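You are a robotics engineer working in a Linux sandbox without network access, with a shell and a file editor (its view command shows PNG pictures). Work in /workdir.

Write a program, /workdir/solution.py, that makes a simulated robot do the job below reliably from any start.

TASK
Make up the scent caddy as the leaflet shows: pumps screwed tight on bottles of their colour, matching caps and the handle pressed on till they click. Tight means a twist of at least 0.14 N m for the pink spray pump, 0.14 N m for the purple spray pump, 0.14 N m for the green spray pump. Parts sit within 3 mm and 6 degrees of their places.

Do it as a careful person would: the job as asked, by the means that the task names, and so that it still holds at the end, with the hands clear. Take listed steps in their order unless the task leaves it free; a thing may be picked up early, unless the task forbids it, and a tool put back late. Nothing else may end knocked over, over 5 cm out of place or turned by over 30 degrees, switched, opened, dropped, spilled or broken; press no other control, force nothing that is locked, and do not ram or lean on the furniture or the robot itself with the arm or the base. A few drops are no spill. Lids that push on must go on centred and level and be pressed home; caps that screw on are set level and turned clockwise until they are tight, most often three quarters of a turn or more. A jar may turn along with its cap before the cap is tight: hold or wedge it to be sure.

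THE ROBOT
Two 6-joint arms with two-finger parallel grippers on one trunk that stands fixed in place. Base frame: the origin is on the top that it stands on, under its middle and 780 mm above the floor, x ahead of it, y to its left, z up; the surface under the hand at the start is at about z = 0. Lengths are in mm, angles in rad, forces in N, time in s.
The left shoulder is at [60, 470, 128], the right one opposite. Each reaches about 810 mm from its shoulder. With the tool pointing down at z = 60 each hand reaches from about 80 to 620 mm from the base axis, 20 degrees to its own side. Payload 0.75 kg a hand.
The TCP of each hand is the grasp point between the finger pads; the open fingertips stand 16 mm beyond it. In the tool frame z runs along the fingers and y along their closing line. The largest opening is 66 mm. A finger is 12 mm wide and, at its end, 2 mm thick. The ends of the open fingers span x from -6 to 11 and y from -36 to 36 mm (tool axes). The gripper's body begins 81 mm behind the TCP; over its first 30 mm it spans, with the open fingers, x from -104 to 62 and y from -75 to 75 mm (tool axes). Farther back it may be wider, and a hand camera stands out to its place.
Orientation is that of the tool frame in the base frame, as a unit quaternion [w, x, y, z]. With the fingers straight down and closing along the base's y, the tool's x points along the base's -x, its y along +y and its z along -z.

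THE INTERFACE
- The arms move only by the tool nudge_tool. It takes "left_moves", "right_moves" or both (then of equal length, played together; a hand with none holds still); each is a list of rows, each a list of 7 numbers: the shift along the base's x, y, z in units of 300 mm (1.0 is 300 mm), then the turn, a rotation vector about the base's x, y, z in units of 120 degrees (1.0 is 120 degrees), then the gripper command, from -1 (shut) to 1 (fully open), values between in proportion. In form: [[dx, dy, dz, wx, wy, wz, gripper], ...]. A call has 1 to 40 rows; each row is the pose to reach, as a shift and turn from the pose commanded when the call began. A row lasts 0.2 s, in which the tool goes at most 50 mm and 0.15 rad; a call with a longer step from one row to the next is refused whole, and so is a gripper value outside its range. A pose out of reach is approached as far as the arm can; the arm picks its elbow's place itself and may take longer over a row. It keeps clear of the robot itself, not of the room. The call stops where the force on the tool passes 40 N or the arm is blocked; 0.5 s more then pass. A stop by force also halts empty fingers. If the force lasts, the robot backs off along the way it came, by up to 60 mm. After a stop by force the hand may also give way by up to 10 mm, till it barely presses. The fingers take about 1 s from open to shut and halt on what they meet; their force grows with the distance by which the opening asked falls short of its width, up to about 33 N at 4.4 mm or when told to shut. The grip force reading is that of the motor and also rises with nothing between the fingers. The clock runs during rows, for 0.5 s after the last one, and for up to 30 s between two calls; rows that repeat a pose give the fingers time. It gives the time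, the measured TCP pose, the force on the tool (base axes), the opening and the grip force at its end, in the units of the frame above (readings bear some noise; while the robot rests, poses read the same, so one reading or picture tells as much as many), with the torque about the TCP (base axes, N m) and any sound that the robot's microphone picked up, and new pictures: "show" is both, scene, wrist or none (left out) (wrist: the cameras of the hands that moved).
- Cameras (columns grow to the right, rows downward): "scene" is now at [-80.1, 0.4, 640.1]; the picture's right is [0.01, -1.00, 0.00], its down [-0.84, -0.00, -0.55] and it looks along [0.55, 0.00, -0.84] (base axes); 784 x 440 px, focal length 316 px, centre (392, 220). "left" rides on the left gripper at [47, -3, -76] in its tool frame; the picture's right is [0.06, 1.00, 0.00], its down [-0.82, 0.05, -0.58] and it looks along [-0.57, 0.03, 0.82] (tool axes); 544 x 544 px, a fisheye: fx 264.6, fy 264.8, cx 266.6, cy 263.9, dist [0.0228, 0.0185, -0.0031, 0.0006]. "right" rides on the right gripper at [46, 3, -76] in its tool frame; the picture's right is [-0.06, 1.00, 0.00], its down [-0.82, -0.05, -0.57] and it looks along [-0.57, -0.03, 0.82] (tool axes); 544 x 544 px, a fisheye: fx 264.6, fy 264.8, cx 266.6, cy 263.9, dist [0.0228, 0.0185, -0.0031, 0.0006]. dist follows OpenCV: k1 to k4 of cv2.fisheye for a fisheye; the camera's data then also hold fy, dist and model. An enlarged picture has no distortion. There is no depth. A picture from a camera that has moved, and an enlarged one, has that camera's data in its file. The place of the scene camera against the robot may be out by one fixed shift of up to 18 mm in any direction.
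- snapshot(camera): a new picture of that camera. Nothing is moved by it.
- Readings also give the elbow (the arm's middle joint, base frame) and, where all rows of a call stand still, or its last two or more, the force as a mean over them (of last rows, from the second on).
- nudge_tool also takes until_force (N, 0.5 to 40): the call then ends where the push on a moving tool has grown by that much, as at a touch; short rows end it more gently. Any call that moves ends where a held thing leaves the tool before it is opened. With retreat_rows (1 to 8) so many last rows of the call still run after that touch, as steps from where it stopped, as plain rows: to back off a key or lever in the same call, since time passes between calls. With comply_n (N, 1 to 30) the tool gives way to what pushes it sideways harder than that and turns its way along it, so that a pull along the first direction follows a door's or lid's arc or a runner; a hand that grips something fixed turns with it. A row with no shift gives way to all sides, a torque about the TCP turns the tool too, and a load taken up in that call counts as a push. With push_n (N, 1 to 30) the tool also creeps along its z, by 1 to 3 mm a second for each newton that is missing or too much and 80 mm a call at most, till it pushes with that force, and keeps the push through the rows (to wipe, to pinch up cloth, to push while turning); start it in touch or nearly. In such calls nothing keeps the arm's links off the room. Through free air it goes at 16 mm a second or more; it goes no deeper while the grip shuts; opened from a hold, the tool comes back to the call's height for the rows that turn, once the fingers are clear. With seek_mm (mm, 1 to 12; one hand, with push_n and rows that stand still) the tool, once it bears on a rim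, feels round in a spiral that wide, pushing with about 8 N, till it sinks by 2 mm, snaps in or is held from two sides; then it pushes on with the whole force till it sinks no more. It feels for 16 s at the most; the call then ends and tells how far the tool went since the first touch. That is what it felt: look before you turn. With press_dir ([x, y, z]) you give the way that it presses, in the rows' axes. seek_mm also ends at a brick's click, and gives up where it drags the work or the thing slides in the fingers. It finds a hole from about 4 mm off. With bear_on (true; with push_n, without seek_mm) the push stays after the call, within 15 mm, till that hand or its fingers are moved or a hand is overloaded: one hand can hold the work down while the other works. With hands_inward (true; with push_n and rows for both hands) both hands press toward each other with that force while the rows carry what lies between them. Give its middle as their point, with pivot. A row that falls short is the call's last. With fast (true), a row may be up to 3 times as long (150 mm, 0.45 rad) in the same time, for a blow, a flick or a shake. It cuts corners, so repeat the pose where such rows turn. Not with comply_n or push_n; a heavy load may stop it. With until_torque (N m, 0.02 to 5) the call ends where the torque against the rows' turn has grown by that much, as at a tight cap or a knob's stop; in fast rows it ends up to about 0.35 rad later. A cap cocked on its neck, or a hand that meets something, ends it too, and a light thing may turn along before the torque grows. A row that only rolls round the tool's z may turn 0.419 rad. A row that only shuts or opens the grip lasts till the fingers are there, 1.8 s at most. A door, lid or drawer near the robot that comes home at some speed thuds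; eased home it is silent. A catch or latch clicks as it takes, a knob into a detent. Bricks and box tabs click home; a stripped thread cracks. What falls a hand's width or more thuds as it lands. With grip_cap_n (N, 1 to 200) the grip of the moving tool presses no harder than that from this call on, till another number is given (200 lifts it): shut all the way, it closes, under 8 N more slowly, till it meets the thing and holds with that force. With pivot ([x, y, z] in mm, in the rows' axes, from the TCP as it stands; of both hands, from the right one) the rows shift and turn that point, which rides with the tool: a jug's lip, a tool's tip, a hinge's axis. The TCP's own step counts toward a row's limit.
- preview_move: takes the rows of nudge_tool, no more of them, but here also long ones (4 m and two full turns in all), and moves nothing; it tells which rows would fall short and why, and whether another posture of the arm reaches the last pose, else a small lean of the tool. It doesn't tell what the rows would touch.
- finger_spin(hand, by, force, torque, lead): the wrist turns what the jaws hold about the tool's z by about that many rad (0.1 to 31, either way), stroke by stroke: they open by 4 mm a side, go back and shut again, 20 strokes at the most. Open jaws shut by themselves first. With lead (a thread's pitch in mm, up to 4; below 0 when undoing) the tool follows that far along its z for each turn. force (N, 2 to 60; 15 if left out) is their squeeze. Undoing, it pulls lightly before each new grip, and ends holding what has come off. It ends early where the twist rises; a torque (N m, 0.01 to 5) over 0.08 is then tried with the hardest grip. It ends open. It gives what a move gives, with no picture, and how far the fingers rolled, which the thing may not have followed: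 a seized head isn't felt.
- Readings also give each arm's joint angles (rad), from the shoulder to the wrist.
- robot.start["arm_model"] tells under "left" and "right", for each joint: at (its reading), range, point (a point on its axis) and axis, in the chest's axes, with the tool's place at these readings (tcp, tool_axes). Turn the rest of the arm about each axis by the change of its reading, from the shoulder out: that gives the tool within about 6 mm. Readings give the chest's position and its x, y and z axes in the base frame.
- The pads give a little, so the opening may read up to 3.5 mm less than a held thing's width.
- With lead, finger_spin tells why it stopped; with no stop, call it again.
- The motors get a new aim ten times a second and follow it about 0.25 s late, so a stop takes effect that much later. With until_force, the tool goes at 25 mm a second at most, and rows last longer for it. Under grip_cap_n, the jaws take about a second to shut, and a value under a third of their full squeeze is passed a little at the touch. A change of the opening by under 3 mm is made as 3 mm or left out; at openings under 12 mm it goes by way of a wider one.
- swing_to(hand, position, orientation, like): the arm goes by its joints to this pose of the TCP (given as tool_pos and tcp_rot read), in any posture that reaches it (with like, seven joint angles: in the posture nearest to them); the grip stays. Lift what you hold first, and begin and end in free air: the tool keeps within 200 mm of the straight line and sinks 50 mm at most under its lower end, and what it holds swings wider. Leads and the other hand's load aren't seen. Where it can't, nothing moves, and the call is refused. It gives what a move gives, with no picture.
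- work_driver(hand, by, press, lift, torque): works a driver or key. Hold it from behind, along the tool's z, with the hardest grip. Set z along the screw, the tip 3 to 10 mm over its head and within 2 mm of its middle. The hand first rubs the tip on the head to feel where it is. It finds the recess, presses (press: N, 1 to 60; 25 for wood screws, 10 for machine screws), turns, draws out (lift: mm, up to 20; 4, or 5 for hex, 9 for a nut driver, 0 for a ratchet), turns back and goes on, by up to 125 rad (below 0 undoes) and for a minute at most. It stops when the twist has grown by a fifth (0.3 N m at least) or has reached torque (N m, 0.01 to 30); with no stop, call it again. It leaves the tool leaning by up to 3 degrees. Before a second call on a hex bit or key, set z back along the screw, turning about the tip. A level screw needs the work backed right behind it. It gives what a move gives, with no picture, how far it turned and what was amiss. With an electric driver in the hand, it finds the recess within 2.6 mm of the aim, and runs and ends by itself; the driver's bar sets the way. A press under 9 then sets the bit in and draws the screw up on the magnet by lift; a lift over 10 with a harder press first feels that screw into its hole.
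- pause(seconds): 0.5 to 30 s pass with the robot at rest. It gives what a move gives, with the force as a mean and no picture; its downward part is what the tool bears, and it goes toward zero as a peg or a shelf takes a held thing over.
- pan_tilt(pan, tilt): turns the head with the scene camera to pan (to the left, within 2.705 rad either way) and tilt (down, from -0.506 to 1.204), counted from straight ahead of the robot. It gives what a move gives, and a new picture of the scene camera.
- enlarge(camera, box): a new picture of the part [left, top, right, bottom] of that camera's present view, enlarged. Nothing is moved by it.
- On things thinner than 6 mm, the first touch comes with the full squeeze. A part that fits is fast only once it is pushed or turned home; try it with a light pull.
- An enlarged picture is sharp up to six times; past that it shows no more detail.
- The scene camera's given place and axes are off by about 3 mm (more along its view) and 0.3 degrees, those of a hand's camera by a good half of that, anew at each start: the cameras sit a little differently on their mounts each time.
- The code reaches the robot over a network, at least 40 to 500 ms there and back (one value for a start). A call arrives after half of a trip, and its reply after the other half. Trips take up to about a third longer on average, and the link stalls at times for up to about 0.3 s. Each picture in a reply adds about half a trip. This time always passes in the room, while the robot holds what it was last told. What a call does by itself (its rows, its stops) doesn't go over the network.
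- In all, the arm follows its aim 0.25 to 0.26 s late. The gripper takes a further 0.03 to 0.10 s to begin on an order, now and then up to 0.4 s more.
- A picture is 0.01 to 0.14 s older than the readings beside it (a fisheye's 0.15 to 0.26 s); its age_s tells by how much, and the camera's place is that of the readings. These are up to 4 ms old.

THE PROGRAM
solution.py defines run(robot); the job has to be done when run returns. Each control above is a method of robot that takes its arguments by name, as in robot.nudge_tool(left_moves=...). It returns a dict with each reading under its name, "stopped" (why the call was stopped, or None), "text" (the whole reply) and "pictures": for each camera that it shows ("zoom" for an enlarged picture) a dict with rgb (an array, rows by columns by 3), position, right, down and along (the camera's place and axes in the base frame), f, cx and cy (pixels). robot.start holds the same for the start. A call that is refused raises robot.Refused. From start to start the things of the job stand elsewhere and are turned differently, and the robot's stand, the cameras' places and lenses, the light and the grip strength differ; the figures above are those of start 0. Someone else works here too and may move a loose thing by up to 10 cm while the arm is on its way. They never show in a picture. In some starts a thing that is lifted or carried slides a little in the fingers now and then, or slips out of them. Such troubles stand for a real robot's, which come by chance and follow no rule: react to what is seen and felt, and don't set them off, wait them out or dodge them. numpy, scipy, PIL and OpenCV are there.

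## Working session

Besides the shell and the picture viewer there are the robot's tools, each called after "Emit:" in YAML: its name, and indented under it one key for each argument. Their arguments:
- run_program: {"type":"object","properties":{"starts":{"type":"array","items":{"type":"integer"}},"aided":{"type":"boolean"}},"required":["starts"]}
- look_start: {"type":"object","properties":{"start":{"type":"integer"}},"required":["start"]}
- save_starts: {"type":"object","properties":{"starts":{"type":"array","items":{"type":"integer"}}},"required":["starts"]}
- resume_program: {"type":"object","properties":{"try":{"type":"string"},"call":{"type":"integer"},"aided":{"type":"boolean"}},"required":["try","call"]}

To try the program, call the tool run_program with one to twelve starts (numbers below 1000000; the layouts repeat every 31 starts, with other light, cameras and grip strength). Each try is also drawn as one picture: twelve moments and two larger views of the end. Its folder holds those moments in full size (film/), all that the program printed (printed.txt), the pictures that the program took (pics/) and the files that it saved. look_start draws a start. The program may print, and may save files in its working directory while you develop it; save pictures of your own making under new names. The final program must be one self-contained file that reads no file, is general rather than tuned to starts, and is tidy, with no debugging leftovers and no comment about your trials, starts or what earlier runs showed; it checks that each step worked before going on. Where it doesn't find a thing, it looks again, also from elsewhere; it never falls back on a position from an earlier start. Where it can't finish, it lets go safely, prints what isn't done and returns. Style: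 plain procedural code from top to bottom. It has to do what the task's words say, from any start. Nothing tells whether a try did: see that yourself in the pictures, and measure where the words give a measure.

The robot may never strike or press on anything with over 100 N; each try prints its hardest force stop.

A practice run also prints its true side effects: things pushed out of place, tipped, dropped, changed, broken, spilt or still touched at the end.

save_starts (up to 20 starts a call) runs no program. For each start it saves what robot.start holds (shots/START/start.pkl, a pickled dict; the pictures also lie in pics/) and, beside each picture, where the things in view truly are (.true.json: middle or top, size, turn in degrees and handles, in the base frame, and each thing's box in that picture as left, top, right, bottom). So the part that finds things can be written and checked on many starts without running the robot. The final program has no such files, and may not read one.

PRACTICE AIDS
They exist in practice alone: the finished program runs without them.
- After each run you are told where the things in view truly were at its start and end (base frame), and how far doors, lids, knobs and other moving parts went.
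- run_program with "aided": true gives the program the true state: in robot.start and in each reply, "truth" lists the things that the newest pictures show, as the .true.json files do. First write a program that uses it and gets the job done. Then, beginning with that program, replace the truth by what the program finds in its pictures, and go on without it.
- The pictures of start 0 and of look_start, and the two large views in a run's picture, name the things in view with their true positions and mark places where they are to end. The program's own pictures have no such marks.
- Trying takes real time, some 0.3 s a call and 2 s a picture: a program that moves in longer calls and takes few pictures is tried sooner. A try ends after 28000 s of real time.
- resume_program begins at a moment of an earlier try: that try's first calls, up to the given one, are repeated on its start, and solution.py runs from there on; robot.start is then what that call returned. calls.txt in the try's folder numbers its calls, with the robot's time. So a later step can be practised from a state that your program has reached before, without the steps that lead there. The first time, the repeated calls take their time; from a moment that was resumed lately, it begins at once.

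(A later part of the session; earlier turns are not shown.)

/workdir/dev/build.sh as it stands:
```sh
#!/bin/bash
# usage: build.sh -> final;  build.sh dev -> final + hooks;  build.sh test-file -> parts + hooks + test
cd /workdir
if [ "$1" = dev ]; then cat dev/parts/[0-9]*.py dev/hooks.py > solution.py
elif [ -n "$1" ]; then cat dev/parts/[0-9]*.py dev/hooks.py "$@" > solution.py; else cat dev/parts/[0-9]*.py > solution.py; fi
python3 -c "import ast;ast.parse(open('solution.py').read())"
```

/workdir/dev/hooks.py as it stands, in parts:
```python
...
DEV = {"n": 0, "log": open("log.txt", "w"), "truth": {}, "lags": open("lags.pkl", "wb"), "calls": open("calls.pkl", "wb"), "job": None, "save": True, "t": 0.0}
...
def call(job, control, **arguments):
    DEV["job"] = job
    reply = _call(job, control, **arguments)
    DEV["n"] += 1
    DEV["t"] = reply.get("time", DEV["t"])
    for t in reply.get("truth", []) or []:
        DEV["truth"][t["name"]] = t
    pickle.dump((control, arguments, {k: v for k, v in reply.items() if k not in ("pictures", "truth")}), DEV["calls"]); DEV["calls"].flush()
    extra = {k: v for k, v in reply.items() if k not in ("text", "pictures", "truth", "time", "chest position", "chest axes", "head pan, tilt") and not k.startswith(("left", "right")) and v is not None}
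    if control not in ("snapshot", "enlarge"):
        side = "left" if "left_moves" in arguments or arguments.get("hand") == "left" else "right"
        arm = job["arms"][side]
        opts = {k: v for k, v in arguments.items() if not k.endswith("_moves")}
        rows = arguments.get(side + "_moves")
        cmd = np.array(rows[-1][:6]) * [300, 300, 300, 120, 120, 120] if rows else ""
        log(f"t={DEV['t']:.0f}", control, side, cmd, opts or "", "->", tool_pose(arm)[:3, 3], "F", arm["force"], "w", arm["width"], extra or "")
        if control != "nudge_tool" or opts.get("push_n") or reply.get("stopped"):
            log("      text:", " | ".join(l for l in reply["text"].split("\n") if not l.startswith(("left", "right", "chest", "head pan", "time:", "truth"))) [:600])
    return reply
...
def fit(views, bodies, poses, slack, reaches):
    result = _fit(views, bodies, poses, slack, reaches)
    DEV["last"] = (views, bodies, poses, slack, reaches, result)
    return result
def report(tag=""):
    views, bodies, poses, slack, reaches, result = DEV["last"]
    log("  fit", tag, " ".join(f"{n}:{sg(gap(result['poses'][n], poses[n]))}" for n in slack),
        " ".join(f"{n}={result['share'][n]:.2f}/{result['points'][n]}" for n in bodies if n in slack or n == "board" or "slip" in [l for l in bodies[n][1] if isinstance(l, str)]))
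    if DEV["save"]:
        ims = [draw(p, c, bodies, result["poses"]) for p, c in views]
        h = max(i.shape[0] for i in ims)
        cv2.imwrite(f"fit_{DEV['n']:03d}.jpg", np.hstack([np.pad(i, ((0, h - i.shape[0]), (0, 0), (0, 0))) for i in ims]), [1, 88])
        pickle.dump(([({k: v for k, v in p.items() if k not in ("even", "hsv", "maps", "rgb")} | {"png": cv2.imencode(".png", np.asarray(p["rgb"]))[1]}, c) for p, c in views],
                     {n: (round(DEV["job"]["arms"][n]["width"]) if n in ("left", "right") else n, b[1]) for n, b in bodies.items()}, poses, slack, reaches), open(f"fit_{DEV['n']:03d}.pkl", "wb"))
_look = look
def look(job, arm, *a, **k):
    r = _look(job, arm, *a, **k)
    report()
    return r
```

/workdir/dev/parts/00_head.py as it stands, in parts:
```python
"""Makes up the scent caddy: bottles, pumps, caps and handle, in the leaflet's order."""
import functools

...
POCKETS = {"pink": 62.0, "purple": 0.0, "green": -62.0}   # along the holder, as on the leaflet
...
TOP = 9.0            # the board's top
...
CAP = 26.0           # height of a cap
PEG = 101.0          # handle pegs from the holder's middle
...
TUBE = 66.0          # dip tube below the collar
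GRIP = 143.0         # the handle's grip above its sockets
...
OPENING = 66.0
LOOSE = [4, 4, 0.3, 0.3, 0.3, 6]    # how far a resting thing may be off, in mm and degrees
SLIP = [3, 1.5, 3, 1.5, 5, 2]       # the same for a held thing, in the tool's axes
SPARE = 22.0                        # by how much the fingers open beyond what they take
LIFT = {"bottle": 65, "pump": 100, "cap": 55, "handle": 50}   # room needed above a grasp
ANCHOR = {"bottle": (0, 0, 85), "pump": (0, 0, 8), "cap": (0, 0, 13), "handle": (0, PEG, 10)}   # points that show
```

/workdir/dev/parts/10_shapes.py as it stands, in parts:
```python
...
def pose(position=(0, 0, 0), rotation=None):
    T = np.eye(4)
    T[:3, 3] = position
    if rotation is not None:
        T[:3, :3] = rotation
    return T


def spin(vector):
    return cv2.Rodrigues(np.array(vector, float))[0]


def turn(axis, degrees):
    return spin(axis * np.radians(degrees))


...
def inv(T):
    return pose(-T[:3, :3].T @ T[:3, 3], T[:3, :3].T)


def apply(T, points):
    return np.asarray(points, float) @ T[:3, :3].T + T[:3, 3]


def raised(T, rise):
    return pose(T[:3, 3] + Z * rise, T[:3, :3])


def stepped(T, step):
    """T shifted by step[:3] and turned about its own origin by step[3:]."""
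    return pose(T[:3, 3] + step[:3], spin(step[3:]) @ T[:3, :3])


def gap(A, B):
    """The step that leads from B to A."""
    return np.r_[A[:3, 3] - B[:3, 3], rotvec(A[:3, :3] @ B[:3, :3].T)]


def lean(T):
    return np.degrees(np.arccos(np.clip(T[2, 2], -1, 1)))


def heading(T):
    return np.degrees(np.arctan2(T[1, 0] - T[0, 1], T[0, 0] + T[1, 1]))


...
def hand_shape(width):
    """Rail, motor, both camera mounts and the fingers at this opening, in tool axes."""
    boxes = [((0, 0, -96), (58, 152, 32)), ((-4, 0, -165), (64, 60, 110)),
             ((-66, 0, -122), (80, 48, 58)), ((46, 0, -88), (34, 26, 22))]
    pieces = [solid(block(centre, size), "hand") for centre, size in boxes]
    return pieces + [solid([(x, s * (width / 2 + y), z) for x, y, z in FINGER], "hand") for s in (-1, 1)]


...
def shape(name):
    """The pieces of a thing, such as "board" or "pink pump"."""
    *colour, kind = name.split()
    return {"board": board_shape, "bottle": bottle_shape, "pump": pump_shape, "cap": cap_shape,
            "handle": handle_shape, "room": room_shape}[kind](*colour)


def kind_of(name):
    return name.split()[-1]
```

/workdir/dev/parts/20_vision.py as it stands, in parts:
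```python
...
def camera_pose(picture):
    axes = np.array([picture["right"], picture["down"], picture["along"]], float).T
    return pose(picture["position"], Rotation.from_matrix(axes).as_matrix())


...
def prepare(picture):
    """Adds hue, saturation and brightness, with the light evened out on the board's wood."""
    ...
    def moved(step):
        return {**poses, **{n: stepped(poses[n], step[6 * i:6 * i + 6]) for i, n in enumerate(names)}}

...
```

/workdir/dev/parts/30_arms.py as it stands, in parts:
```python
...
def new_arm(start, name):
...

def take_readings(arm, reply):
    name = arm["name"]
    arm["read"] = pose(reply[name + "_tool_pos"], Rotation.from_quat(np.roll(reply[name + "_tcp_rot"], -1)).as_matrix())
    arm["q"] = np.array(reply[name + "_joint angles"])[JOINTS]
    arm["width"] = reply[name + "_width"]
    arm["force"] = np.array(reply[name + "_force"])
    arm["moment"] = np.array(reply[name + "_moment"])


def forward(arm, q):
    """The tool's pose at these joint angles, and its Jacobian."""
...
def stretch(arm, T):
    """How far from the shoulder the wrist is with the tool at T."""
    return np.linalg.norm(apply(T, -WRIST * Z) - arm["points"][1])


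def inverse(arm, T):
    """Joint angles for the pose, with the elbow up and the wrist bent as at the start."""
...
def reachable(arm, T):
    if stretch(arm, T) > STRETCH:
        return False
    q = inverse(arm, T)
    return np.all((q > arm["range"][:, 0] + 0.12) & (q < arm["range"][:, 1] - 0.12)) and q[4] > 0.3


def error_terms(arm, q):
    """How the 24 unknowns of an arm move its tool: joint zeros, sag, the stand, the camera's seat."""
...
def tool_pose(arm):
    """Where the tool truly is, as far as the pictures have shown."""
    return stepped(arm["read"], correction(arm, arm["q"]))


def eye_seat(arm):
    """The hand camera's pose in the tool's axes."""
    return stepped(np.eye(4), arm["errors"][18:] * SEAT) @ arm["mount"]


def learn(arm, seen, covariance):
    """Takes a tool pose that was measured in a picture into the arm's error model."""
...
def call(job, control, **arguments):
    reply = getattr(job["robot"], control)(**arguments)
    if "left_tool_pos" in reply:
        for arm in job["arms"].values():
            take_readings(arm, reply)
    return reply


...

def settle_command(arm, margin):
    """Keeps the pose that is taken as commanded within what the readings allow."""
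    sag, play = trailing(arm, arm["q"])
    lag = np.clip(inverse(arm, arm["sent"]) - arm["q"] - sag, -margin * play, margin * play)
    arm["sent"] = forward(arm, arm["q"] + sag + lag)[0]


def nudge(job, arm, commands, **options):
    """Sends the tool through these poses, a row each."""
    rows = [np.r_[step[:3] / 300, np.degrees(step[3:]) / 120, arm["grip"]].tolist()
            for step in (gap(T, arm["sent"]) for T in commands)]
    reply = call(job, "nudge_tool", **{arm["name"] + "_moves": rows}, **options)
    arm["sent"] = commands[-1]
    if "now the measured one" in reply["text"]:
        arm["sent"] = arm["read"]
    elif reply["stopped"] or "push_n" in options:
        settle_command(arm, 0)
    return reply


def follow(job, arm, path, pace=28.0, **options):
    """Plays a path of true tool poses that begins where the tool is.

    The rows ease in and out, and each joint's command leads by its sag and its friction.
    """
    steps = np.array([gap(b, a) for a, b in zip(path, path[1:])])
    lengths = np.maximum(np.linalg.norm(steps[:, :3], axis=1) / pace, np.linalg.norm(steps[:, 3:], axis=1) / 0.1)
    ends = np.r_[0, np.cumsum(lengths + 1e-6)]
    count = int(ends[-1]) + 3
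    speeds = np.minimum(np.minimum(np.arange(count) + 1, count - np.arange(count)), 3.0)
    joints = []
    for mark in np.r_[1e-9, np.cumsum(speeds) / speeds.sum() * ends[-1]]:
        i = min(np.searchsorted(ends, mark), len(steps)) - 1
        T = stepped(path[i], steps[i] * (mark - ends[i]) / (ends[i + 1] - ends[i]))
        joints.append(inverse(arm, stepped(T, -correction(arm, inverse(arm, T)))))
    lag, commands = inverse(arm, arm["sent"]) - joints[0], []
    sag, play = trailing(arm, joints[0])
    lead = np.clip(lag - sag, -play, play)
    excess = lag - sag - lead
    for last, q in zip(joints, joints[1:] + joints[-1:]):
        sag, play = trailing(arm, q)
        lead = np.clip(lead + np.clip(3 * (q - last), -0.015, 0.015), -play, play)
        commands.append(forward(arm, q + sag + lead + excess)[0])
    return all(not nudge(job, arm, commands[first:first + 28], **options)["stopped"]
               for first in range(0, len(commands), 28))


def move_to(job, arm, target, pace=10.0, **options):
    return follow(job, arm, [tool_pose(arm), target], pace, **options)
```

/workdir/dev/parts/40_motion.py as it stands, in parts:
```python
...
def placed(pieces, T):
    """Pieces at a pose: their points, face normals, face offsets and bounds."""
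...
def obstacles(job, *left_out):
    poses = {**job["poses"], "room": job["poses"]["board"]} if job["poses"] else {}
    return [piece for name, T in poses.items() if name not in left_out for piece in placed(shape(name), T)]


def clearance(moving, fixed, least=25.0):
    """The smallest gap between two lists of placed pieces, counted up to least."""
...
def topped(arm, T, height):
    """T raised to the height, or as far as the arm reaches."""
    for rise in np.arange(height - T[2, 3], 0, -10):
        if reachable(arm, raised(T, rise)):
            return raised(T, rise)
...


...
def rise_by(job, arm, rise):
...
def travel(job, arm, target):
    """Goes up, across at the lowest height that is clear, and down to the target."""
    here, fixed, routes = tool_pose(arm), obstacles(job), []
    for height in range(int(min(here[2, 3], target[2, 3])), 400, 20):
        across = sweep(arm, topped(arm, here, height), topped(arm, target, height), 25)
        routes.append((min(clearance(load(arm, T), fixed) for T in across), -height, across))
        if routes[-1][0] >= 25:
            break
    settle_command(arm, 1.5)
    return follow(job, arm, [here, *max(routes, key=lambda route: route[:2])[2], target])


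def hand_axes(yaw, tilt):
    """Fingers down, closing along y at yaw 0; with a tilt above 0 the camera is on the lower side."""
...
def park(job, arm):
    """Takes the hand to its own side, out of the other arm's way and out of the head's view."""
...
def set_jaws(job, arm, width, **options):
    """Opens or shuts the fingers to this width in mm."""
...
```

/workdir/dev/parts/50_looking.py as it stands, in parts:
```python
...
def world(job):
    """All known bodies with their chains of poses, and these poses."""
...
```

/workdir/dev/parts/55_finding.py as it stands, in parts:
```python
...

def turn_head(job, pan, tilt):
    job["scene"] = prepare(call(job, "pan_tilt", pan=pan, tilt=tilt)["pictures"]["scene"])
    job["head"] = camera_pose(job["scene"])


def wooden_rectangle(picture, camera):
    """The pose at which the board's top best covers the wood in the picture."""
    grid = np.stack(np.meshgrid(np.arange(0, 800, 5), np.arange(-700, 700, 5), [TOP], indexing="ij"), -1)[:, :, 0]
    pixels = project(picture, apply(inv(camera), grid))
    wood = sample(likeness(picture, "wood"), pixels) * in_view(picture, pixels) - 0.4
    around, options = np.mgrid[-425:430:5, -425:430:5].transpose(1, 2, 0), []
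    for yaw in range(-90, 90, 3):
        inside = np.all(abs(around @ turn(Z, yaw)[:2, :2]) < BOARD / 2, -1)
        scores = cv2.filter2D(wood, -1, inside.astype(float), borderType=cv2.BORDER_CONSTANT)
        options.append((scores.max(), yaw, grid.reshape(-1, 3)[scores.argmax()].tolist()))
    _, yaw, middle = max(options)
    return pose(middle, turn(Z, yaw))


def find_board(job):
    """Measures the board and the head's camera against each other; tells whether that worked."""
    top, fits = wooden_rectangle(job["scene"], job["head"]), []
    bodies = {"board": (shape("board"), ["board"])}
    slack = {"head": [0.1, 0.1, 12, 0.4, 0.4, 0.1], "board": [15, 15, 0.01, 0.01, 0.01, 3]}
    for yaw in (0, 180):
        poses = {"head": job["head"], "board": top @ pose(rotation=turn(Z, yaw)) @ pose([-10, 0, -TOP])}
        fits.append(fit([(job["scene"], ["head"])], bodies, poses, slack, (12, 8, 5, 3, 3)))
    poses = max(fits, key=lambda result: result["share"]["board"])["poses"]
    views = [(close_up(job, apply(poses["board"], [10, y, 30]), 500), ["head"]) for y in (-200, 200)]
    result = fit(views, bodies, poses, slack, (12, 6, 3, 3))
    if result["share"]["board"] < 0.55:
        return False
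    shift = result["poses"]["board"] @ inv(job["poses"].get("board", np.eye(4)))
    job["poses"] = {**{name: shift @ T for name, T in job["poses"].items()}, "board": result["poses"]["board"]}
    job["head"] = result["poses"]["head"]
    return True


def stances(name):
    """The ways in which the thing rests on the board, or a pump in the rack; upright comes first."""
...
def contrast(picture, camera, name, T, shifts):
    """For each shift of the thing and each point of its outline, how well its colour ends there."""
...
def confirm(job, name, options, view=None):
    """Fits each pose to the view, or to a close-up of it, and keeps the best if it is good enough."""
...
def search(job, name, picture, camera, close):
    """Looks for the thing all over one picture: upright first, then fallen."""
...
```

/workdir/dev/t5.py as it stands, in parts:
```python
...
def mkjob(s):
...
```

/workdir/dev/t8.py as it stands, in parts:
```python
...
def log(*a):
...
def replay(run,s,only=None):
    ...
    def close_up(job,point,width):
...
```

```bash
cd /workdir
python3 - <<'E'
import re
def sub(f,a,b,n=1):
    s=open(f).read(); assert a in s,(f,a); open(f,'w').write(s.replace(a,b))
f='dev/parts/30_arms.py'
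sub(f,'''            take_readings(arm, reply)
    return reply
''','''            take_readings(arm, reply)
    job["clicks"] += any(sound in str(reply.get("heard")) for sound in ("snap", "click"))
    return reply
''')
sub(f,'''def settle_command(arm, margin):
    """Keeps the pose that is taken as commanded within what the readings allow."""''','''def relaxed(arm, margin):
    """The command nearest to the last one that lies within so many times the joints' play."""''')
sub(f,'''    arm["sent"] = forward(arm, arm["q"] + sag + lag)[0]
''','''    return forward(arm, arm["q"] + sag + lag)[0]
''')
sub(f,'''    elif reply["stopped"] or "push_n" in options:
        settle_command(arm, 0)
    return reply
''','''    elif reply["stopped"]:
        arm["sent"] = relaxed(arm, 0)
    return reply


def glide(job, arm, command, count):
    """Moves the command itself evenly to this pose, and waits there."""
    step = gap(command, arm["sent"])
    return nudge(job, arm, [stepped(arm["sent"], step * min(row / count, 1)) for row in range(1, count + 4)])
''')
sub(f,'pace=28.0, **options','pace=28.0'); sub(f,'commands[first:first + 28], **options)','commands[first:first + 28])')
sub(f,'pace=10.0, **options','pace=10.0'); sub(f,'target], pace, **options)','target], pace)')
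sub('dev/parts/40_motion.py','    settle_command(arm, 1.5)\n','    arm["sent"] = relaxed(arm, 1.5)\n')
f='dev/parts/50_looking.py'
s=open(f).read(); s=s[:s.index('def look(')]+'''def look(job, arm, loose=None, spot=None, reaches=(20, 12, 6, 3, 3)):
    """Measures the hand, what it holds and the loose things with the hand's camera.

    loose gives by name how far each may be off. With a spot, a close-up of it from the head is a
    second view. Tells whether all were seen.
    """
    side, loose = arm["name"], loose or {}
    arm["picture"] = prepare(call(job, "snapshot", camera=side)["pictures"][side])
    arm["read"] = camera_pose(arm["picture"]) @ inv(arm["mount"])
    bodies, poses = world(job)
    terms = error_terms(arm, arm["q"])
    doubt = np.sqrt(np.diag(terms @ arm["doubt"] @ terms.T))
    views = [(arm["picture"], [side, eye_seat(arm)])]
    slack = {side: np.r_[doubt[:3] + 1.5, np.degrees(doubt[3:]) + 0.4], **loose}
    watched = ["board", *loose]
    if arm["holds"]:
        slack["slip"] = SLIP
        watched.append(arm["holds"])
    if spot is not None:
        views.append((close_up(job, spot, 280), ["head"]))
        slack["head"] = [1, 1, 1, 0.05, 0.05, 0.05]
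    fits = [fit(views, bodies, poses, slack, reaches)]
    if min(fits[0]["share"][name] for name in watched) < 0.6:
        wider = {name: 3 * np.array(amounts) for name, amounts in slack.items()}
        fits.append(fit(views, bodies, poses, wider, (60, 40, 28, 20, 12, 6, 3, 3)))
    result = max(fits, key=lambda result: sum(result["share"][name] for name in watched) + 0.1 * (result is fits[0]))
    if min(result["share"][name] for name in watched) < 0.4:
        return False
    learn(arm, result["poses"][side], result["covariance"][:6, :6])
    job["poses"].update({name: result["poses"][name] for name in loose})
    if arm["holds"]:
        arm["in_hand"] = result["poses"]["slip"] @ arm["in_hand"]
    return True
'''
open(f,'w').write(s)
f='dev/parts/55_finding.py'
s=open(f).read()+'''

def survey(job):
    """Parks the hands, checks the board and the loose parts from the head, and finds what has moved."""
    poses, view = job["poses"], None
    for arm in job["arms"].values():
        park(job, arm)
    if poses:
        view = close_up(job, apply(poses["board"], 40 * Z), 1100)
        result = fit([(view, ["head"])], *world(job), {"head": [2, 2, 0.3, 0.02, 0.02, 0.1]}, (6, 3, 3))
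        job["head"] = result["poses"]["head"]
    if not poses or result["share"]["board"] < 0.55:
        if not any(find_board(job, pan, tilt) for pan, tilt in ((0, 0.95), (0, 0.8), (0.3, 0.95), (-0.3, 0.95))):
            raise RuntimeError("the board with the holder was not found")
        view = close_up(job, apply(poses["board"], 40 * Z), 1100)
    for name in [name for name in PARTS if name not in job["fitted"]]:
        known = [poses.pop(name)] if name in poses else []
        if known and contrast(view, job["head"], name, known[0], np.zeros((1, 3))).mean() > 0.45:
            poses[name] = known[0]
        elif not confirm(job, name, known):
            search(job, name, view, job["head"], False)


def search_by_hand(job, arm, name):
    """Looks for the thing in the last picture of this hand's camera."""
    job["poses"].pop(name, None)
    return search(job, name, arm["picture"], tool_pose(arm) @ eye_seat(arm), True)


def look_around(job, name):
    """Looks for the thing with each hand's camera from a few places over the board."""
    for arm in job["arms"].values():
        side = np.sign(arm["points"][1][1])
        for x, y, yaw in ((-110, 330, 0), (-110, 90, 0), (40, 330, 70), (0, 170, 70)):
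            target = job["poses"]["board"] @ pose([x, side * y, 215], hand_axes(-side * yaw, 0))
            if reachable(arm, target) and travel(job, arm, target) and look(job, arm) and search_by_hand(job, arm, name):
                return
        park(job, arm)
    raise RuntimeError(f"the {name} was not found")
'''
a=s.index('def turn_head'); b=s.index('def wooden_rectangle'); s=s[:a]+s[b:]
s=s.replace('''def find_board(job):
    """Measures the board and the head's camera against each other; tells whether that worked."""
''','''def find_board(job, pan, tilt):
    """Turns the head and measures its camera and the board against each other; tells whether that worked."""
    job["scene"] = prepare(call(job, "pan_tilt", pan=pan, tilt=tilt)["pictures"]["scene"])
    job["head"] = camera_pose(job["scene"])
''').replace('''    job["poses"] = {**{name: shift @ T for name, T in job["poses"].items()}, "board": result["poses"]["board"]}
''','''    job["poses"].update({name: shift @ T for name, T in job["poses"].items()}, board=result["poses"]["board"])
''')
open(f,'w').write(s)
f='dev/parts/00_head.py'
s=open(f).read()+'''PLACED = [2, 2, 3, 3, 3, 4]         # the same for a thing that has just been let go
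STIFFNESS = np.array([43, 265, 227, 10, 37, 10.4])   # of the joints, in N m per rad
TIGHT = 0.24         # twist in N m beyond the wrist's friction: the 0.14 asked for, and a margin
PARTS = [f"{colour} {kind}" for kind, colours in (("bottle", ("green", "purple", "pink")), ("pump", POCKETS), ("cap", POCKETS))
         for colour in colours] + ["handle"]
# The heights above its place at which a part is checked on its way in, and how far off it may be there.
STAGES = {"bottle": [(50, 6), (35, 2.5), (17, 9), (-2, 9)],
          "pump": [(100, 6), (81, 2.5), (60, 9), (36, 9), (15, 2.5), (4, 9), (-2, 9)],
          "cap": [(45, 6), (29, 2), (13, 9), (5, 9), (-1, 9)],
          "handle": [(38, 6), (22, 2), (7, 9), (-1, 9)],
          "aside": [(25, 9), (10, 9), (-1, 9)]}
'''
open(f,'w').write(s)
E
cat > dev/parts/60_planning.py <<'E'


# ---------------------------------------------------------------- choosing a grasp

def seat(name):
    """The thing on which this part belongs, and its pose in that thing's axes."""
    colour, kind = name.split()[0], kind_of(name)
    if kind == "bottle":
        return "board", pose([0, POCKETS[colour], 13])
    if kind == "handle":
        return "board", pose(39 * Z)
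    return (f"{colour} bottle", pose(90 * Z)) if kind == "pump" else (f"{colour} pump", pose(18 * Z))


def grasps(name):
    """Ways to take a thing: the tool's pose in its axes, the width held, and a cost."""
    spots = {"bottle": [((0, 0, 62), yaw, 12, 33.6 if yaw % 180 else 45.8, 0 if yaw % 180 else 2)
                        for yaw in (0, 90, 180, 270)],
             "pump": [((0, 0, 12), 0, 5, 26.6, 0)],
             "cap": [((0, 0, 16), 0, 6, 23.2, 0), ((0, 0, 12), 0, 5, 23.2, 3)],
             "handle": [((0, 0, GRIP), 90, 11, 16, 0), ((0, PEG, 95), 0, 4, 10, 8), ((0, -PEG, 95), 0, 4, 10, 8)]}
    return [(pose(point, hand_axes(yaw, tilt)) @ pose([-2.5, 0, tips - 16]), width, cost)
            for point, yaw, tips, width, cost in spots[kind_of(name)]
            for tilt in (0, 20, 33, 45, 70, 90, 135, -20, -33, -45, -70, -90, -135)]


def twins(T, kind="round"):
    """The poses in which a thing of this kind is just the same as at T."""
    return [T @ pose(rotation=turn(Z, angle)) for angle in range(0, 360, {"bottle": 360, "handle": 180}.get(kind, 15))]


def strain(arm, T, rise):
    """How awkward it is for the arm to work between T and a height above it."""
    top = raised(T, rise)
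    if abs(T[2, 1]) > 0.2 or T[2, 2] > -0.55 or not (reachable(arm, T) and reachable(arm, top)):
        return np.inf
    q, slant = inverse(arm, T), ((180 - lean(T)) / 64) ** 2 + 0.5 * (T[2, 0] > 0.1) + 20 * T[2, 1] ** 2
    return (max(0, stretch(arm, top) - 520) / 45) ** 2 + q[3] ** 2 + 3 * max(0, 0.9 - q[4]) + (q[5] / 2.5) ** 2 + slant


def crowding(T, opening, fixed):
    """How close the hand comes to other things on its way down to T."""
    hands = [placed(hand_shape(round(min(opening, OPENING))), raised(T, rise)) for rise in (0, 20)]
    body = clearance([piece for hand in hands for piece in hand[:-2]], fixed, 18)
    fingers = clearance([piece for hand in hands for piece in hand[-2:]], fixed, 5)
    return np.inf if body < 4 or fingers < 0 else ((18 - body) / 7) ** 2 + ((5 - fingers) / 4) ** 2


def easiest(arm, tools, opening, rise, fixed):
    """The cost of the best of these tool poses, and that pose."""
    best = (np.inf, None)
    for cost, tool in sorted(((strain(arm, T, rise), T) for T in tools), key=lambda option: option[0]):
        if cost >= best[0]:
            break
        cost += crowding(tool, opening, fixed)
        if cost < best[0]:
            best = (cost, tool)
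    return best


def ways(job, name, T, among=None):
    """For each grasp and arm that works on the thing at T, the cost and the tool's pose."""
    fixed, alike, found = obstacles(job, name), twins(T, kind_of(name)), {}
    for index, (grasp, width, cost) in enumerate(grasps(name)):
        for side, arm in job["arms"].items():
            if among is None or (index, side) in among:
                effort, tool = easiest(arm, [twin @ grasp for twin in alike], width + SPARE, LIFT[kind_of(name)], fixed)
                if tool is not None:
                    found[index, side] = (effort + cost / 2, tool)
    return found


def shared_way(first, second):
    return min(((first[key][0] + second[key][0], key) for key in first if key in second), default=(np.inf, None))


def resting_places(job, name, near):
    """Free poses on the board, close to this point, in which the thing can be put down."""
    board = job["poses"]["board"]
    fixed = [piece for piece in obstacles(job, name) if piece[4][2] > TOP + 2]
    spots = apply(board, [(x, y, 0) for x in (-95, -30, 110) for y in (-290, -230, -170, 170, 230, 290)])
    middle, places = np.mean([piece["centre"] for piece in shape(name)[:1]], 0), []
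    for stance in stances(name)[kind_of(name) == "pump":]:
        centred = pose(-apply(stance, middle) * [1, 1, 0]) @ stance
        for yaw in range(0, 360, 360 if kind_of(name) == "cap" and lean(stance) < 1 else 30):
            tries = (pose(spot, turn(Z, yaw)) @ centred for spot in sorted(spots, key=lambda spot: np.linalg.norm(spot - near)))
            places += itertools.islice((T for T in tries if clearance(placed(shape(name), T), fixed) >= 25), 4)
    return places


def plan_carry(job, name):
    """The arm and grasp for bringing the part to its place, or first to a stop from which that works."""
    start, (base, offset) = job["poses"][name], seat(name)
    taking, setting = ways(job, name, start), ways(job, name, job["poses"][base] @ offset)
    (cost, key), stop = shared_way(taking, setting), None
    for place in resting_places(job, name, start[:3, 3]) if cost > 14 else []:
        there = ways(job, name, place, {*taking, *setting})
        first, second = shared_way(taking, there), shared_way(there, setting)
        if first[0] + second[0] < cost:
            cost, key, stop = first[0] + second[0], first[1], place
    if key is None:
        raise RuntimeError(f"the {name} can't be taken as it lies")
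    return {"arm": job["arms"][key[1]], "hold": inv(start) @ taking[key][1], "width": grasps(name)[key[0]][1],
            "stop": stop, "cost": cost}


def easiest_arm(job, name, tools, opening):
    """The arm and the one of these tool poses with which the fitted part is best worked on."""
    fixed = obstacles(job, name)
    options = [(*easiest(arm, tools, opening, 40, fixed), arm) for arm in job["arms"].values()]
    _, tool, arm = min(options, key=lambda option: option[0])
    if tool is None:
        raise RuntimeError(f"the {name} is out of reach")
    for other in job["arms"].values():
        if other is not arm:
            park(job, other)
    return arm, tool
E
cat > dev/parts/70_skills.py <<'E'


# ---------------------------------------------------------------- taking and placing

def aim(job, arm, base, offset):
    """The tool's pose with what it holds, or else the tool itself, at this offset from the base thing."""
    T = job["poses"][base] @ offset
    return T @ inv(arm["in_hand"]) if arm["holds"] else T


def miss(job, arm, base, offset):
    """How far the fingertips, or the lower end of what they hold, are beside and above their aim."""
    tips = [10 * Z]
    if arm["holds"]:
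        tips = apply(arm["in_hand"], LEADING[kind_of(arm["holds"])])
    off = apply(tool_pose(arm), tips) - apply(aim(job, arm, base, offset), tips)
    return np.linalg.norm(off[:, :2], axis=1).max(), off[:, 2].max()


def lost_hold(arm):
    return arm["holds"] and arm["width"] < arm["held width"] - 6


def come_down(job, arm, base, offset, stages, loose=None, spot=None, exact=False):
    """Lowers the tool to its aim stage by stage, looking at each and starting it anew if it is off.

    With exact, the last height counts too. Tells whether it got there without meeting anything.
    """
    for rise, allowed in stages:
        allowance = 0
        for attempt in range(4):
            heights = [rise + allowance + 10] * (attempt > 0) + [rise + allowance]
            if not all(move_to(job, arm, raised(aim(job, arm, base, offset), height)) for height in heights):
                return False
            if lost_hold(arm) or not look(job, arm, loose, spot):
                return False
            beside, above = miss(job, arm, base, offset)
            globals().get("log", print)(f"   miss rise {rise} beside {beside:.1f} above {above:.1f} Fz {arm['force'][2]:.1f}")
            if arm["force"][2] > 10 and above > max(rise, 0) + 3.5:
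                return False
            level = not exact or rise > 0 or abs(above - rise) < 3
            if beside < allowed and level:
                break
            allowance += 0 if level else 0.7 * (rise - above)
    return True


def ease_off(job, arm):
    """Takes the command back to where the tool is, so that it presses no more."""
    glide(job, arm, relaxed(arm, 1), 6)


def take(job, name, plan):
    """Grips the thing and lifts it; tells whether it is in the hand."""
    arm, hold, poses = plan["arm"], plan["hold"], job["poses"]
    set_jaws(job, arm, plan["width"] + SPARE)
    travel(job, arm, raised(poses[name] @ hold, 70))
    if not look(job, arm, {name: LOOSE}):
        search_by_hand(job, arm, name)
        return False
    if not come_down(job, arm, name, hold, [(40, 6), (20, 3), (0, 3)], {name: LOOSE}, exact=True):
        ease_off(job, arm)
        return False
    set_jaws(job, arm, 0, grip_cap_n=15 if kind_of(name) == "cap" else 200)
    arm.update({"holds": name, "held width": plan["width"], "in_hand": inv(tool_pose(arm)) @ poses[name]})
    stood = poses.pop(name)
    if abs(arm["width"] - plan["width"]) < 5 and rise_by(job, arm, 85 if kind_of(name) == "pump" else 40):
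        if not lost_hold(arm) and look(job, arm):
            return True
    put_back(job, arm, stood)
    return False


def release(job, arm, expected):
    """Opens the fingers, backs off upward and sees where the thing has come to rest."""
    name, arm["holds"] = arm["holds"], None
    job["poses"][name] = expected
    ease_off(job, arm)
    set_jaws(job, arm, arm["held width"] + SPARE)
    rise_by(job, arm, 60)
    if not look(job, arm, {name: PLACED}, apply(expected, ANCHOR[kind_of(name)]) * [1, 1, 1]):
        del job["poses"][name]


def put_back(job, arm, stood):
    """Lowers what may still be in the fingers to where it stood, and lets go."""
    if not lost_hold(arm):
        move_to(job, arm, stood @ inv(arm["in_hand"]))
    release(job, arm, stood)


def put(job, arm, base, places, stages):
    """Sets what the hand holds into the easiest of these poses and lets go; tells whether the hand is empty."""
    name = arm["holds"]
    for _ in range(3):
        tools = [twin @ inv(arm["in_hand"]) for T in places for twin in twins(T, kind_of(name))]
        _, tool = easiest(arm, tools, arm["held width"] + SPARE, stages[0][0], obstacles(job))
        if tool is None:
            return False
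        goal = tool @ arm["in_hand"]
        offset, spot = inv(job["poses"][base]) @ goal, apply(goal, Z * (60 if kind_of(name) == "bottle" else 20))
        arrived = (travel(job, arm, raised(tool, stages[0][0] + 18)) and not lost_hold(arm) and look(job, arm, spot=spot)
                   and come_down(job, arm, base, offset, stages, spot=spot) and miss(job, arm, base, offset)[1] < 4)
        if arrived or lost_hold(arm):
            release(job, arm, goal)
            return True
        ease_off(job, arm)
        move_to(job, arm, topped(arm, tool_pose(arm), tool[2, 3] + stages[0][0] + 18))
    return False


def set_aside(job, arm):
    """Puts what the hand holds down on the board, wherever that is easiest."""
    return put(job, arm, "board", resting_places(job, arm["holds"], tool_pose(arm)[:3, 3]), STAGES["aside"])


def in_place(job, name):
    """Whether the part was last seen sitting in its place."""
    base, offset = seat(name)
    if name not in job["poses"]:
        return False
    T = inv(job["poses"][base] @ offset) @ job["poses"][name]
    period = {"bottle": 360, "handle": 180}.get(kind_of(name), 1)
    twist = abs((heading(T) + period / 2) % period - period / 2)
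    low, leeway = (-11, 9) if kind_of(name) == "pump" else (-3, 6 if kind_of(name) == "cap" else 4)
    globals().get("log", print)("   place", name, T[:3, 3], f"lean {lean(T):.1f} twist {twist:.1f}")
    return np.linalg.norm(T[:2, 3]) < 2.8 and low < T[2, 3] < 3.5 and lean(T) < leeway and twist < 5


def bring(job, name):
    """Gets the part into its place, beginning again from where it is whenever something goes wrong."""
    base, offset = seat(name)
    for _ in range(8):
        survey(job)
        if name not in job["poses"]:
            look_around(job, name)
        if not in_place(job, name):
            plan = plan_carry(job, name)
            globals().get("log", print)("PLAN", name, plan["arm"]["name"], plan["cost"], plan["stop"] is not None and plan["stop"][:3, 3])
            arm, direct = plan["arm"], plan["stop"] is None
            if take(job, name, plan):
                route = (base, [job["poses"][base] @ offset], STAGES[kind_of(name)]) if direct else ("board", [plan["stop"]], STAGES["aside"])
                if not put(job, arm, *route) and not set_aside(job, arm):
                    raise RuntimeError(f"the {name} could not be put down")
        if in_place(job, name):
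            job["fitted"].append(name)
            return
    raise RuntimeError(f"the {name} would not go into its place")


# ---------------------------------------------------------------- screwing and pressing

def roll(job, arm, angle, **options):
    """Rolls the tool clockwise, seen from above; with the fingers shut it follows the thread down."""
    count, sink = int(abs(angle) / (0.15 if angle > 0 else 0.35)) + 2, angle * PITCH / (2 * np.pi) * (arm["grip"] == -1)
    parts = np.minimum(np.arange(1, count + 3) / count, 1)
    return nudge(job, arm, [arm["sent"] @ pose(Z * sink * t, spin(Z * angle * t)) for t in parts], **options)


def rolled(arm):
    """The wrist's angle, counted clockwise."""
    return arm["q"][5] * np.sign(arm["axes"][5] @ arm["tcp"][:3, 2])


def twist(job, arm):
    """The mean torque with which the wrist turns clockwise."""
    readings = []
    for _ in range(5):
        call(job, "pause", seconds=0.5)
        readings.append(-arm["moment"] @ arm["read"][:3, 2])
    globals().get("log", print)(f"   twist {np.mean(readings):.3f} q6 {rolled(arm):.2f}")
    return np.mean(readings)


def turn_till_tight(job, arm):
    """Turns the collar between the fingers stroke by stroke; gives the greatest twist that it took."""
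    most = 0
    for _ in range(6):
        roll(job, arm, -2.75 - rolled(arm))
        roll(job, arm, 0.1)
        friction = twist(job, arm)
        set_jaws(job, arm, 0, grip_cap_n=200)
        gripped = abs(arm["width"] - 25.5) < 4
        if gripped:
            stopped = roll(job, arm, 2.6 - rolled(arm), until_torque=0.17)["stopped"]
            most = max(most, twist(job, arm) - friction)
            while (stopped or most > 0.1) and most < TIGHT and rolled(arm) < 2.8:
                roll(job, arm, 0.1)
                most = max(most, twist(job, arm) - friction)
        set_jaws(job, arm, 42)
        if most >= TIGHT or not gripped:
            break
    return most


def screw_tight(job, name):
    """Screws the pump down on its bottle, which the pocket keeps from turning."""
    poses, bottle = job["poses"], seat(name)[0]
    for _ in range(3):
        collar = pose([*poses[bottle][:2, 3], poses[name][2, 3] + 12])
        arm, tool = easiest_arm(job, name, [T @ pose(8 * Z, hand_axes(0, 0)) for T in twins(collar)], 42)
        set_jaws(job, arm, 42)
        travel(job, arm, raised(tool, 50))
        spot, most = collar[:3, 3], 0
        if look(job, arm, spot=spot) and come_down(job, arm, bottle, inv(poses[bottle]) @ tool,
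                                                   [(30, 5), (14, 2), (0, 2)], spot=spot, exact=True):
            most = turn_till_tight(job, arm)
            poses[name] = poses[bottle] @ pose(SCREWED * Z)
        ease_off(job, arm)
        rise_by(job, arm, 50)
        seen = look(job, arm, {name: [1, 1, 5, 2, 2, 1]}, spot)
        globals().get("log", print)("   screwed", most, (inv(poses[bottle]) @ poses[name])[:3, 3])
        if seen and most > 0.18 and (inv(poses[bottle]) @ poses[name])[2, 3] < SCREWED + 3 and in_place(job, name):
            return
    raise RuntimeError(f"the {name} did not get tight")


def push_down(job, arm):
    """Pushes straight down with the fingertips, harder step by step, till a click is heard."""
    clicks, start, tip = job["clicks"], inverse(arm, arm["sent"]), 16 * arm["read"][:3, 2]
    per_newton = forward(arm, arm["q"])[1].T @ np.r_[-Z, np.cross(tip, -Z)] / 1000 / STIFFNESS
    height = tool_pose(arm)[2, 3]
    for force in range(4, 48, 3):
        reply = glide(job, arm, forward(arm, start + force * per_newton)[0], 3)
        if job["clicks"] > clicks or reply["stopped"] or np.linalg.norm(arm["force"]) > 35 or tool_pose(arm)[2, 3] < height - 12:
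            break
    ease_off(job, arm)


def press_home(job, name, clicks):
    """Presses the cap or the handle on with shut fingers till there are more clicks than so many."""
    poses, height = job["poses"], GRIP + 7 if name == "handle" else CAP
    for _ in range(3):
        if job["clicks"] > clicks:
            break
        top = pose(apply(poses[name], height * Z))
        tools = [T @ pose(rotation=hand_axes(0, tilt)) @ pose([-8 if tilt else -2, 0, -16])
                 for T in twins(top) for tilt in ((20, 30) if name == "handle" else (0,))]
        arm, tool = easiest_arm(job, name, tools, 0)
        set_jaws(job, arm, 0, grip_cap_n=200)
        travel(job, arm, raised(tool, 40))
        spot = top[:3, 3]
        if look(job, arm, spot=spot) and come_down(job, arm, name, inv(poses[name]) @ tool,
                                                   [(24, 5), (12, 2), (1, 3)], spot=spot):
            push_down(job, arm)
        rise_by(job, arm, 45)
        look(job, arm, {name: PLACED}, spot)
    if job["clicks"] == clicks or not in_place(job, name):
        raise RuntimeError(f"the {name} did not click home")
E
cat > dev/parts/90_run.py <<'E'


# ---------------------------------------------------------------- the job

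def let_go(job):
    """Puts down whatever is held and takes the hands clear."""
    for arm in job["arms"].values():
        ease_off(job, arm)
        if arm["holds"] and not set_aside(job, arm):
            release(job, arm, tool_pose(arm) @ arm["in_hand"])
        park(job, arm)


def run(robot):
    job = {"robot": robot, "arms": {side: new_arm(robot.start, side) for side in ("left", "right")},
           "poses": {}, "fitted": [], "clicks": 0}
    undone = list(PARTS)
    try:
        survey(job)
        for arm in job["arms"].values():
            look(job, arm, reaches=(40, 30, 20, 12, 6, 3, 3))
        for name in PARTS:
            clicks = job["clicks"]
            bring(job, name)
            if kind_of(name) == "pump":
                screw_tight(job, name)
            elif kind_of(name) != "bottle":
                press_home(job, name, clicks)
            undone.remove(name)
    except (RuntimeError, robot.Refused) as trouble:
        print("Stopped:", trouble)
    let_go(job)
    print("Not done: " + ", ".join(undone) if undone else "The caddy is made up.")
E
cat >> dev/parts/00_head.py <<'E'
LEADING = {"bottle": [(0, 23, 0), (0, -23, 0)], "pump": [(0, 0, 0), (0, 0, -TUBE)], "cap": [(0, 0, 0)],
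           "handle": [(0, PEG, 0), (0, -PEG, 0)]}   # the points of a part that go in first
PITCH = 3.0          # of the bottles' thread
SCREWED = 81.5       # a tight collar above its bottle's foot
E
sed -i 's/^import functools/import functools\nimport itertools/' dev/parts/00_head.py
python3 - <<'E'
s=open('/workdir/dev/hooks.py').read()
a=s.index('_look = look'); s=s[:a]+'''_look = look
NAMES = {"bottle": "scent bottle", "pump": "spray pump", "cap": "dust cap"}
def tr(name):
    c, n = (name.split() + [0])[:2]
    t = DEV["truth"].get(f"{c} {NAMES[n]}" if n else "grey carrying handle")
    if t: log("   TRUTH", name, t["centre"], "yaw", t["yaw"], "tilt", t["tilt"])
def look(job, arm, loose=None, *a, **k):
    DEV["fits"] = []
    r = _look(job, arm, loose, *a, **k)
    names = list(loose or {}) + ([arm["holds"]] if arm["holds"] else [])
    for i, DEV["last"] in enumerate(DEV["fits"]):
        DEV["save"] = i == 0 and (len(DEV["fits"]) > 1 or DEV.get("all")); report(str(i))
    if not r: log("   UNSEEN", names)
    for n in names: tr(n)
    return r
def wrap(fname):
    f = globals()[fname]
    def g(job, *a, **k):
        tag = [x if isinstance(x, str) else x["name"] for x in a if isinstance(x, str) or isinstance(x, dict) and "name" in x]
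        log(f"> {fname}", *tag); t = time.process_time()
        r = f(job, *a, **k)
        log(f"< {fname}", *tag, r if isinstance(r, (bool, np.bool_, float)) else "", f"t={DEV['t']:.0f} cpu={time.process_time() - t:.0f}")
        return r
    globals()[fname] = g
for _n in "take put set_aside put_back screw_tight press_home survey search look_around find_board".split(): wrap(_n)
_run = globals().get("run")
def run(robot):
    _print = print
    globals()["print"] = lambda *a: log("PRINT", *a)
    try: _run(robot)
    except Exception:
        import traceback; log("CRASH", traceback.format_exc())
    _print("\\n" * 3000)
'''
s=s.replace('''    DEV["last"] = (views, bodies, poses, slack, reaches, result)
''','''    DEV["last"] = (views, bodies, poses, slack, reaches, result)
    DEV.setdefault("fits", []).append(DEV["last"]); del DEV["fits"][:-2]
''').replace('''for n in bodies if n in slack or n == "board"''','''for n in bodies if n in slack and n not in ("left", "right") or n == "board"''').replace('if control not in ("snapshot", "enlarge"):','if control not in ("snapshot", "enlarge", "pause") or reply.get("heard"):').replace('if control != "nudge_tool" or opts.get("push_n") or reply.get("stopped"):','if "out of reach" in reply["text"] or reply.get("stopped"):')
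s=s.replace('and v is not None}','and v is not None and not k.startswith("stop")}')
open('/workdir/dev/hooks.py','w').write(s)
E
cat > /tmp/a.py <<'E'
exec(open('/workdir/dev/t5.py').read().split('def show')[0])
for s in (3,21,15):
    job=mkjob(s);P=job['poses'];print(s)
    for name in PARTS:
        for k in range(2):
            t=time.time(); pl=plan_carry(job,name); a=pl['arm']; T=P[name]@pl['hold']
            print(name,a['name'],f"{pl['cost']:.1f} w{pl['width']} tilt {180-lean(T):.0f} low {T[2,0]<0} q",inverse(a,T),None if pl['stop'] is None else (pl['stop'][:3,3],pl['stop'][:3,2]),f'{time.time()-t:.1f}s') if s==3 or 'cap' in name else 0
            if pl['stop'] is None: break
            P[name]=pl['stop']
        b,o=seat(name); P[name]=P[b]@o
        if 'pump' in name: P[name]=raised(P[name],-8.5)
E
python3 /tmp/a.py
```

```text
3
green bottle left 2.6 w33.6 tilt 33 low True q [ 0.24 -0.13  2.39  0.75  0.89 -1.82] None 0.3s
purple bottle left 1.2 w33.6 tilt 20 low True q [ 0.8   0.12  1.99  0.34  0.8  -0.98] None 0.1s
pink bottle left 0.7 w33.6 tilt 0 low False q [ 0.79  0.09  1.99 -0.    1.06 -0.78] None 0.1s
pink pump right 2.2 w26.6 tilt 33 low True q [ 0.12 -0.06  2.18  0.69  0.92 -1.6 ] None 0.3s
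purple pump right 0.7 w26.6 tilt 20 low True q [ 0.42  0.02  2.    0.34  0.92 -1.07] None 0.3s
green pump right 0.4 w26.6 tilt 20 low True q [ 0.58  0.11  1.88  0.29  0.9  -0.89] None 0.3s
pink cap right 7.1 w23.2 tilt 0 low False q [ 0.21 -0.05  2.4  -0.    0.8  -1.36] (array([ 251.26, -256.5 ,   20.6 ]), array([-0.87,  0.5 ,  0.  ])) 2.0s
pink cap right 3.8 w23.2 tilt 45 low False q [ 1.41  0.22  2.29 -0.81  1.14 -0.66] None 0.3s
purple cap right 4.3 w23.2 tilt 20 low True q [ 0.38  0.09  2.25 -0.45  0.9   1.98] None 0.7s
green cap right 0.4 w23.2 tilt 0 low False q [0.86 0.18 2.02 0.   0.94 0.33] None 0.6s
handle left 1.8 w16 tilt 33 low True q [ 0.36  0.13  1.75  0.6   1.11 -1.44] None 0.1s
21
pink cap right 2.8 w23.2 tilt 33 low True q [ 1.03  0.21  2.12 -0.54  1.18  2.38] None 0.6s
purple cap right 6.1 w23.2 tilt 0 low False q [ 0.43 -0.09  2.43 -0.    0.79 -1.14] (array([ 251.26, -206.5 ,   20.6 ]), array([-0.87,  0.5 ,  0.  ])) 2.2s
purple cap right 3.7 w23.2 tilt 45 low False q [ 1.44  0.32  2.1  -0.78  1.21 -0.71] None 0.3s
green cap right 0.8 w23.2 tilt 20 low True q [ 1.12  0.25  1.96 -0.44  0.91  1.65] None 0.7s
15
pink cap right 6.5 w23.2 tilt 0 low False q [ 0.28 -0.28  2.63 -0.    0.79 -1.29] (array([ 251.26, -196.5 ,   20.6 ]), array([-0.87,  0.5 ,  0.  ])) 2.1s
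pink cap right 3.7 w23.2 tilt 45 low False q [ 1.44  0.35  2.06 -0.77  1.22 -0.72] None 0.3s
purple cap right 1.6 w23.2 tilt 20 low True q [ 0.06  0.04  2.27  0.46  0.87 -1.82] None 0.6s
green cap right 0.4 w23.2 tilt 0 low False q [0.86 0.18 2.02 0.   0.94 0.33] None 0.6s
```

```bash
cd /workdir && dev/build.sh dev && cat > dev/sm <<'E'
#!/usr/bin/env python3
# usage: sm RUN... : short summary of dev runs
import sys,re,glob
import numpy as np
for pat in sys.argv[1:]:
  for d in sorted(glob.glob(f'/workdir/runs/{pat}*')):
    L=open(d+'/log.txt').read().split('\n'); print('==',d.split('/')[-1])
    for i,l in enumerate(L):
        l=re.sub(r' +',' ',l)
        if re.search(r'PRINT|CRASH|Error|UNSEEN|text:|< \w+ .*False|> (put_back|set_aside|look_around)',l) and 'torque grew' not in l: print(l[:200])
        elif '> search' in l and any('> take' in x for x in L[:i]): print(l)
    print('takes',sum('> take' in l for l in L),'retries',sum(1 for a,b in zip([l for l in L if 'miss rise' in l],[l for l in L if 'miss rise' in l][1:]) if a.split('rise')[1].split()[0]==b.split('rise')[1].split()[0]),
      'twist',[round(float(l.split('screwed')[1].split()[0]),2) for l in L if 'screwed' in l],
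      'snapF',[round(float(re.search(r'F \[([^\]]*)\]',l).group(1).split()[2])) for l in L if "'heard'" in l and 'snap' in l and ' F [' in l],
      'other',[re.search("'heard': '([^']*)",l).group(1) for l in L if "'heard'" in l and 'snap' not in l])
E
chmod +x dev/sm
```

```text
(no output)
```

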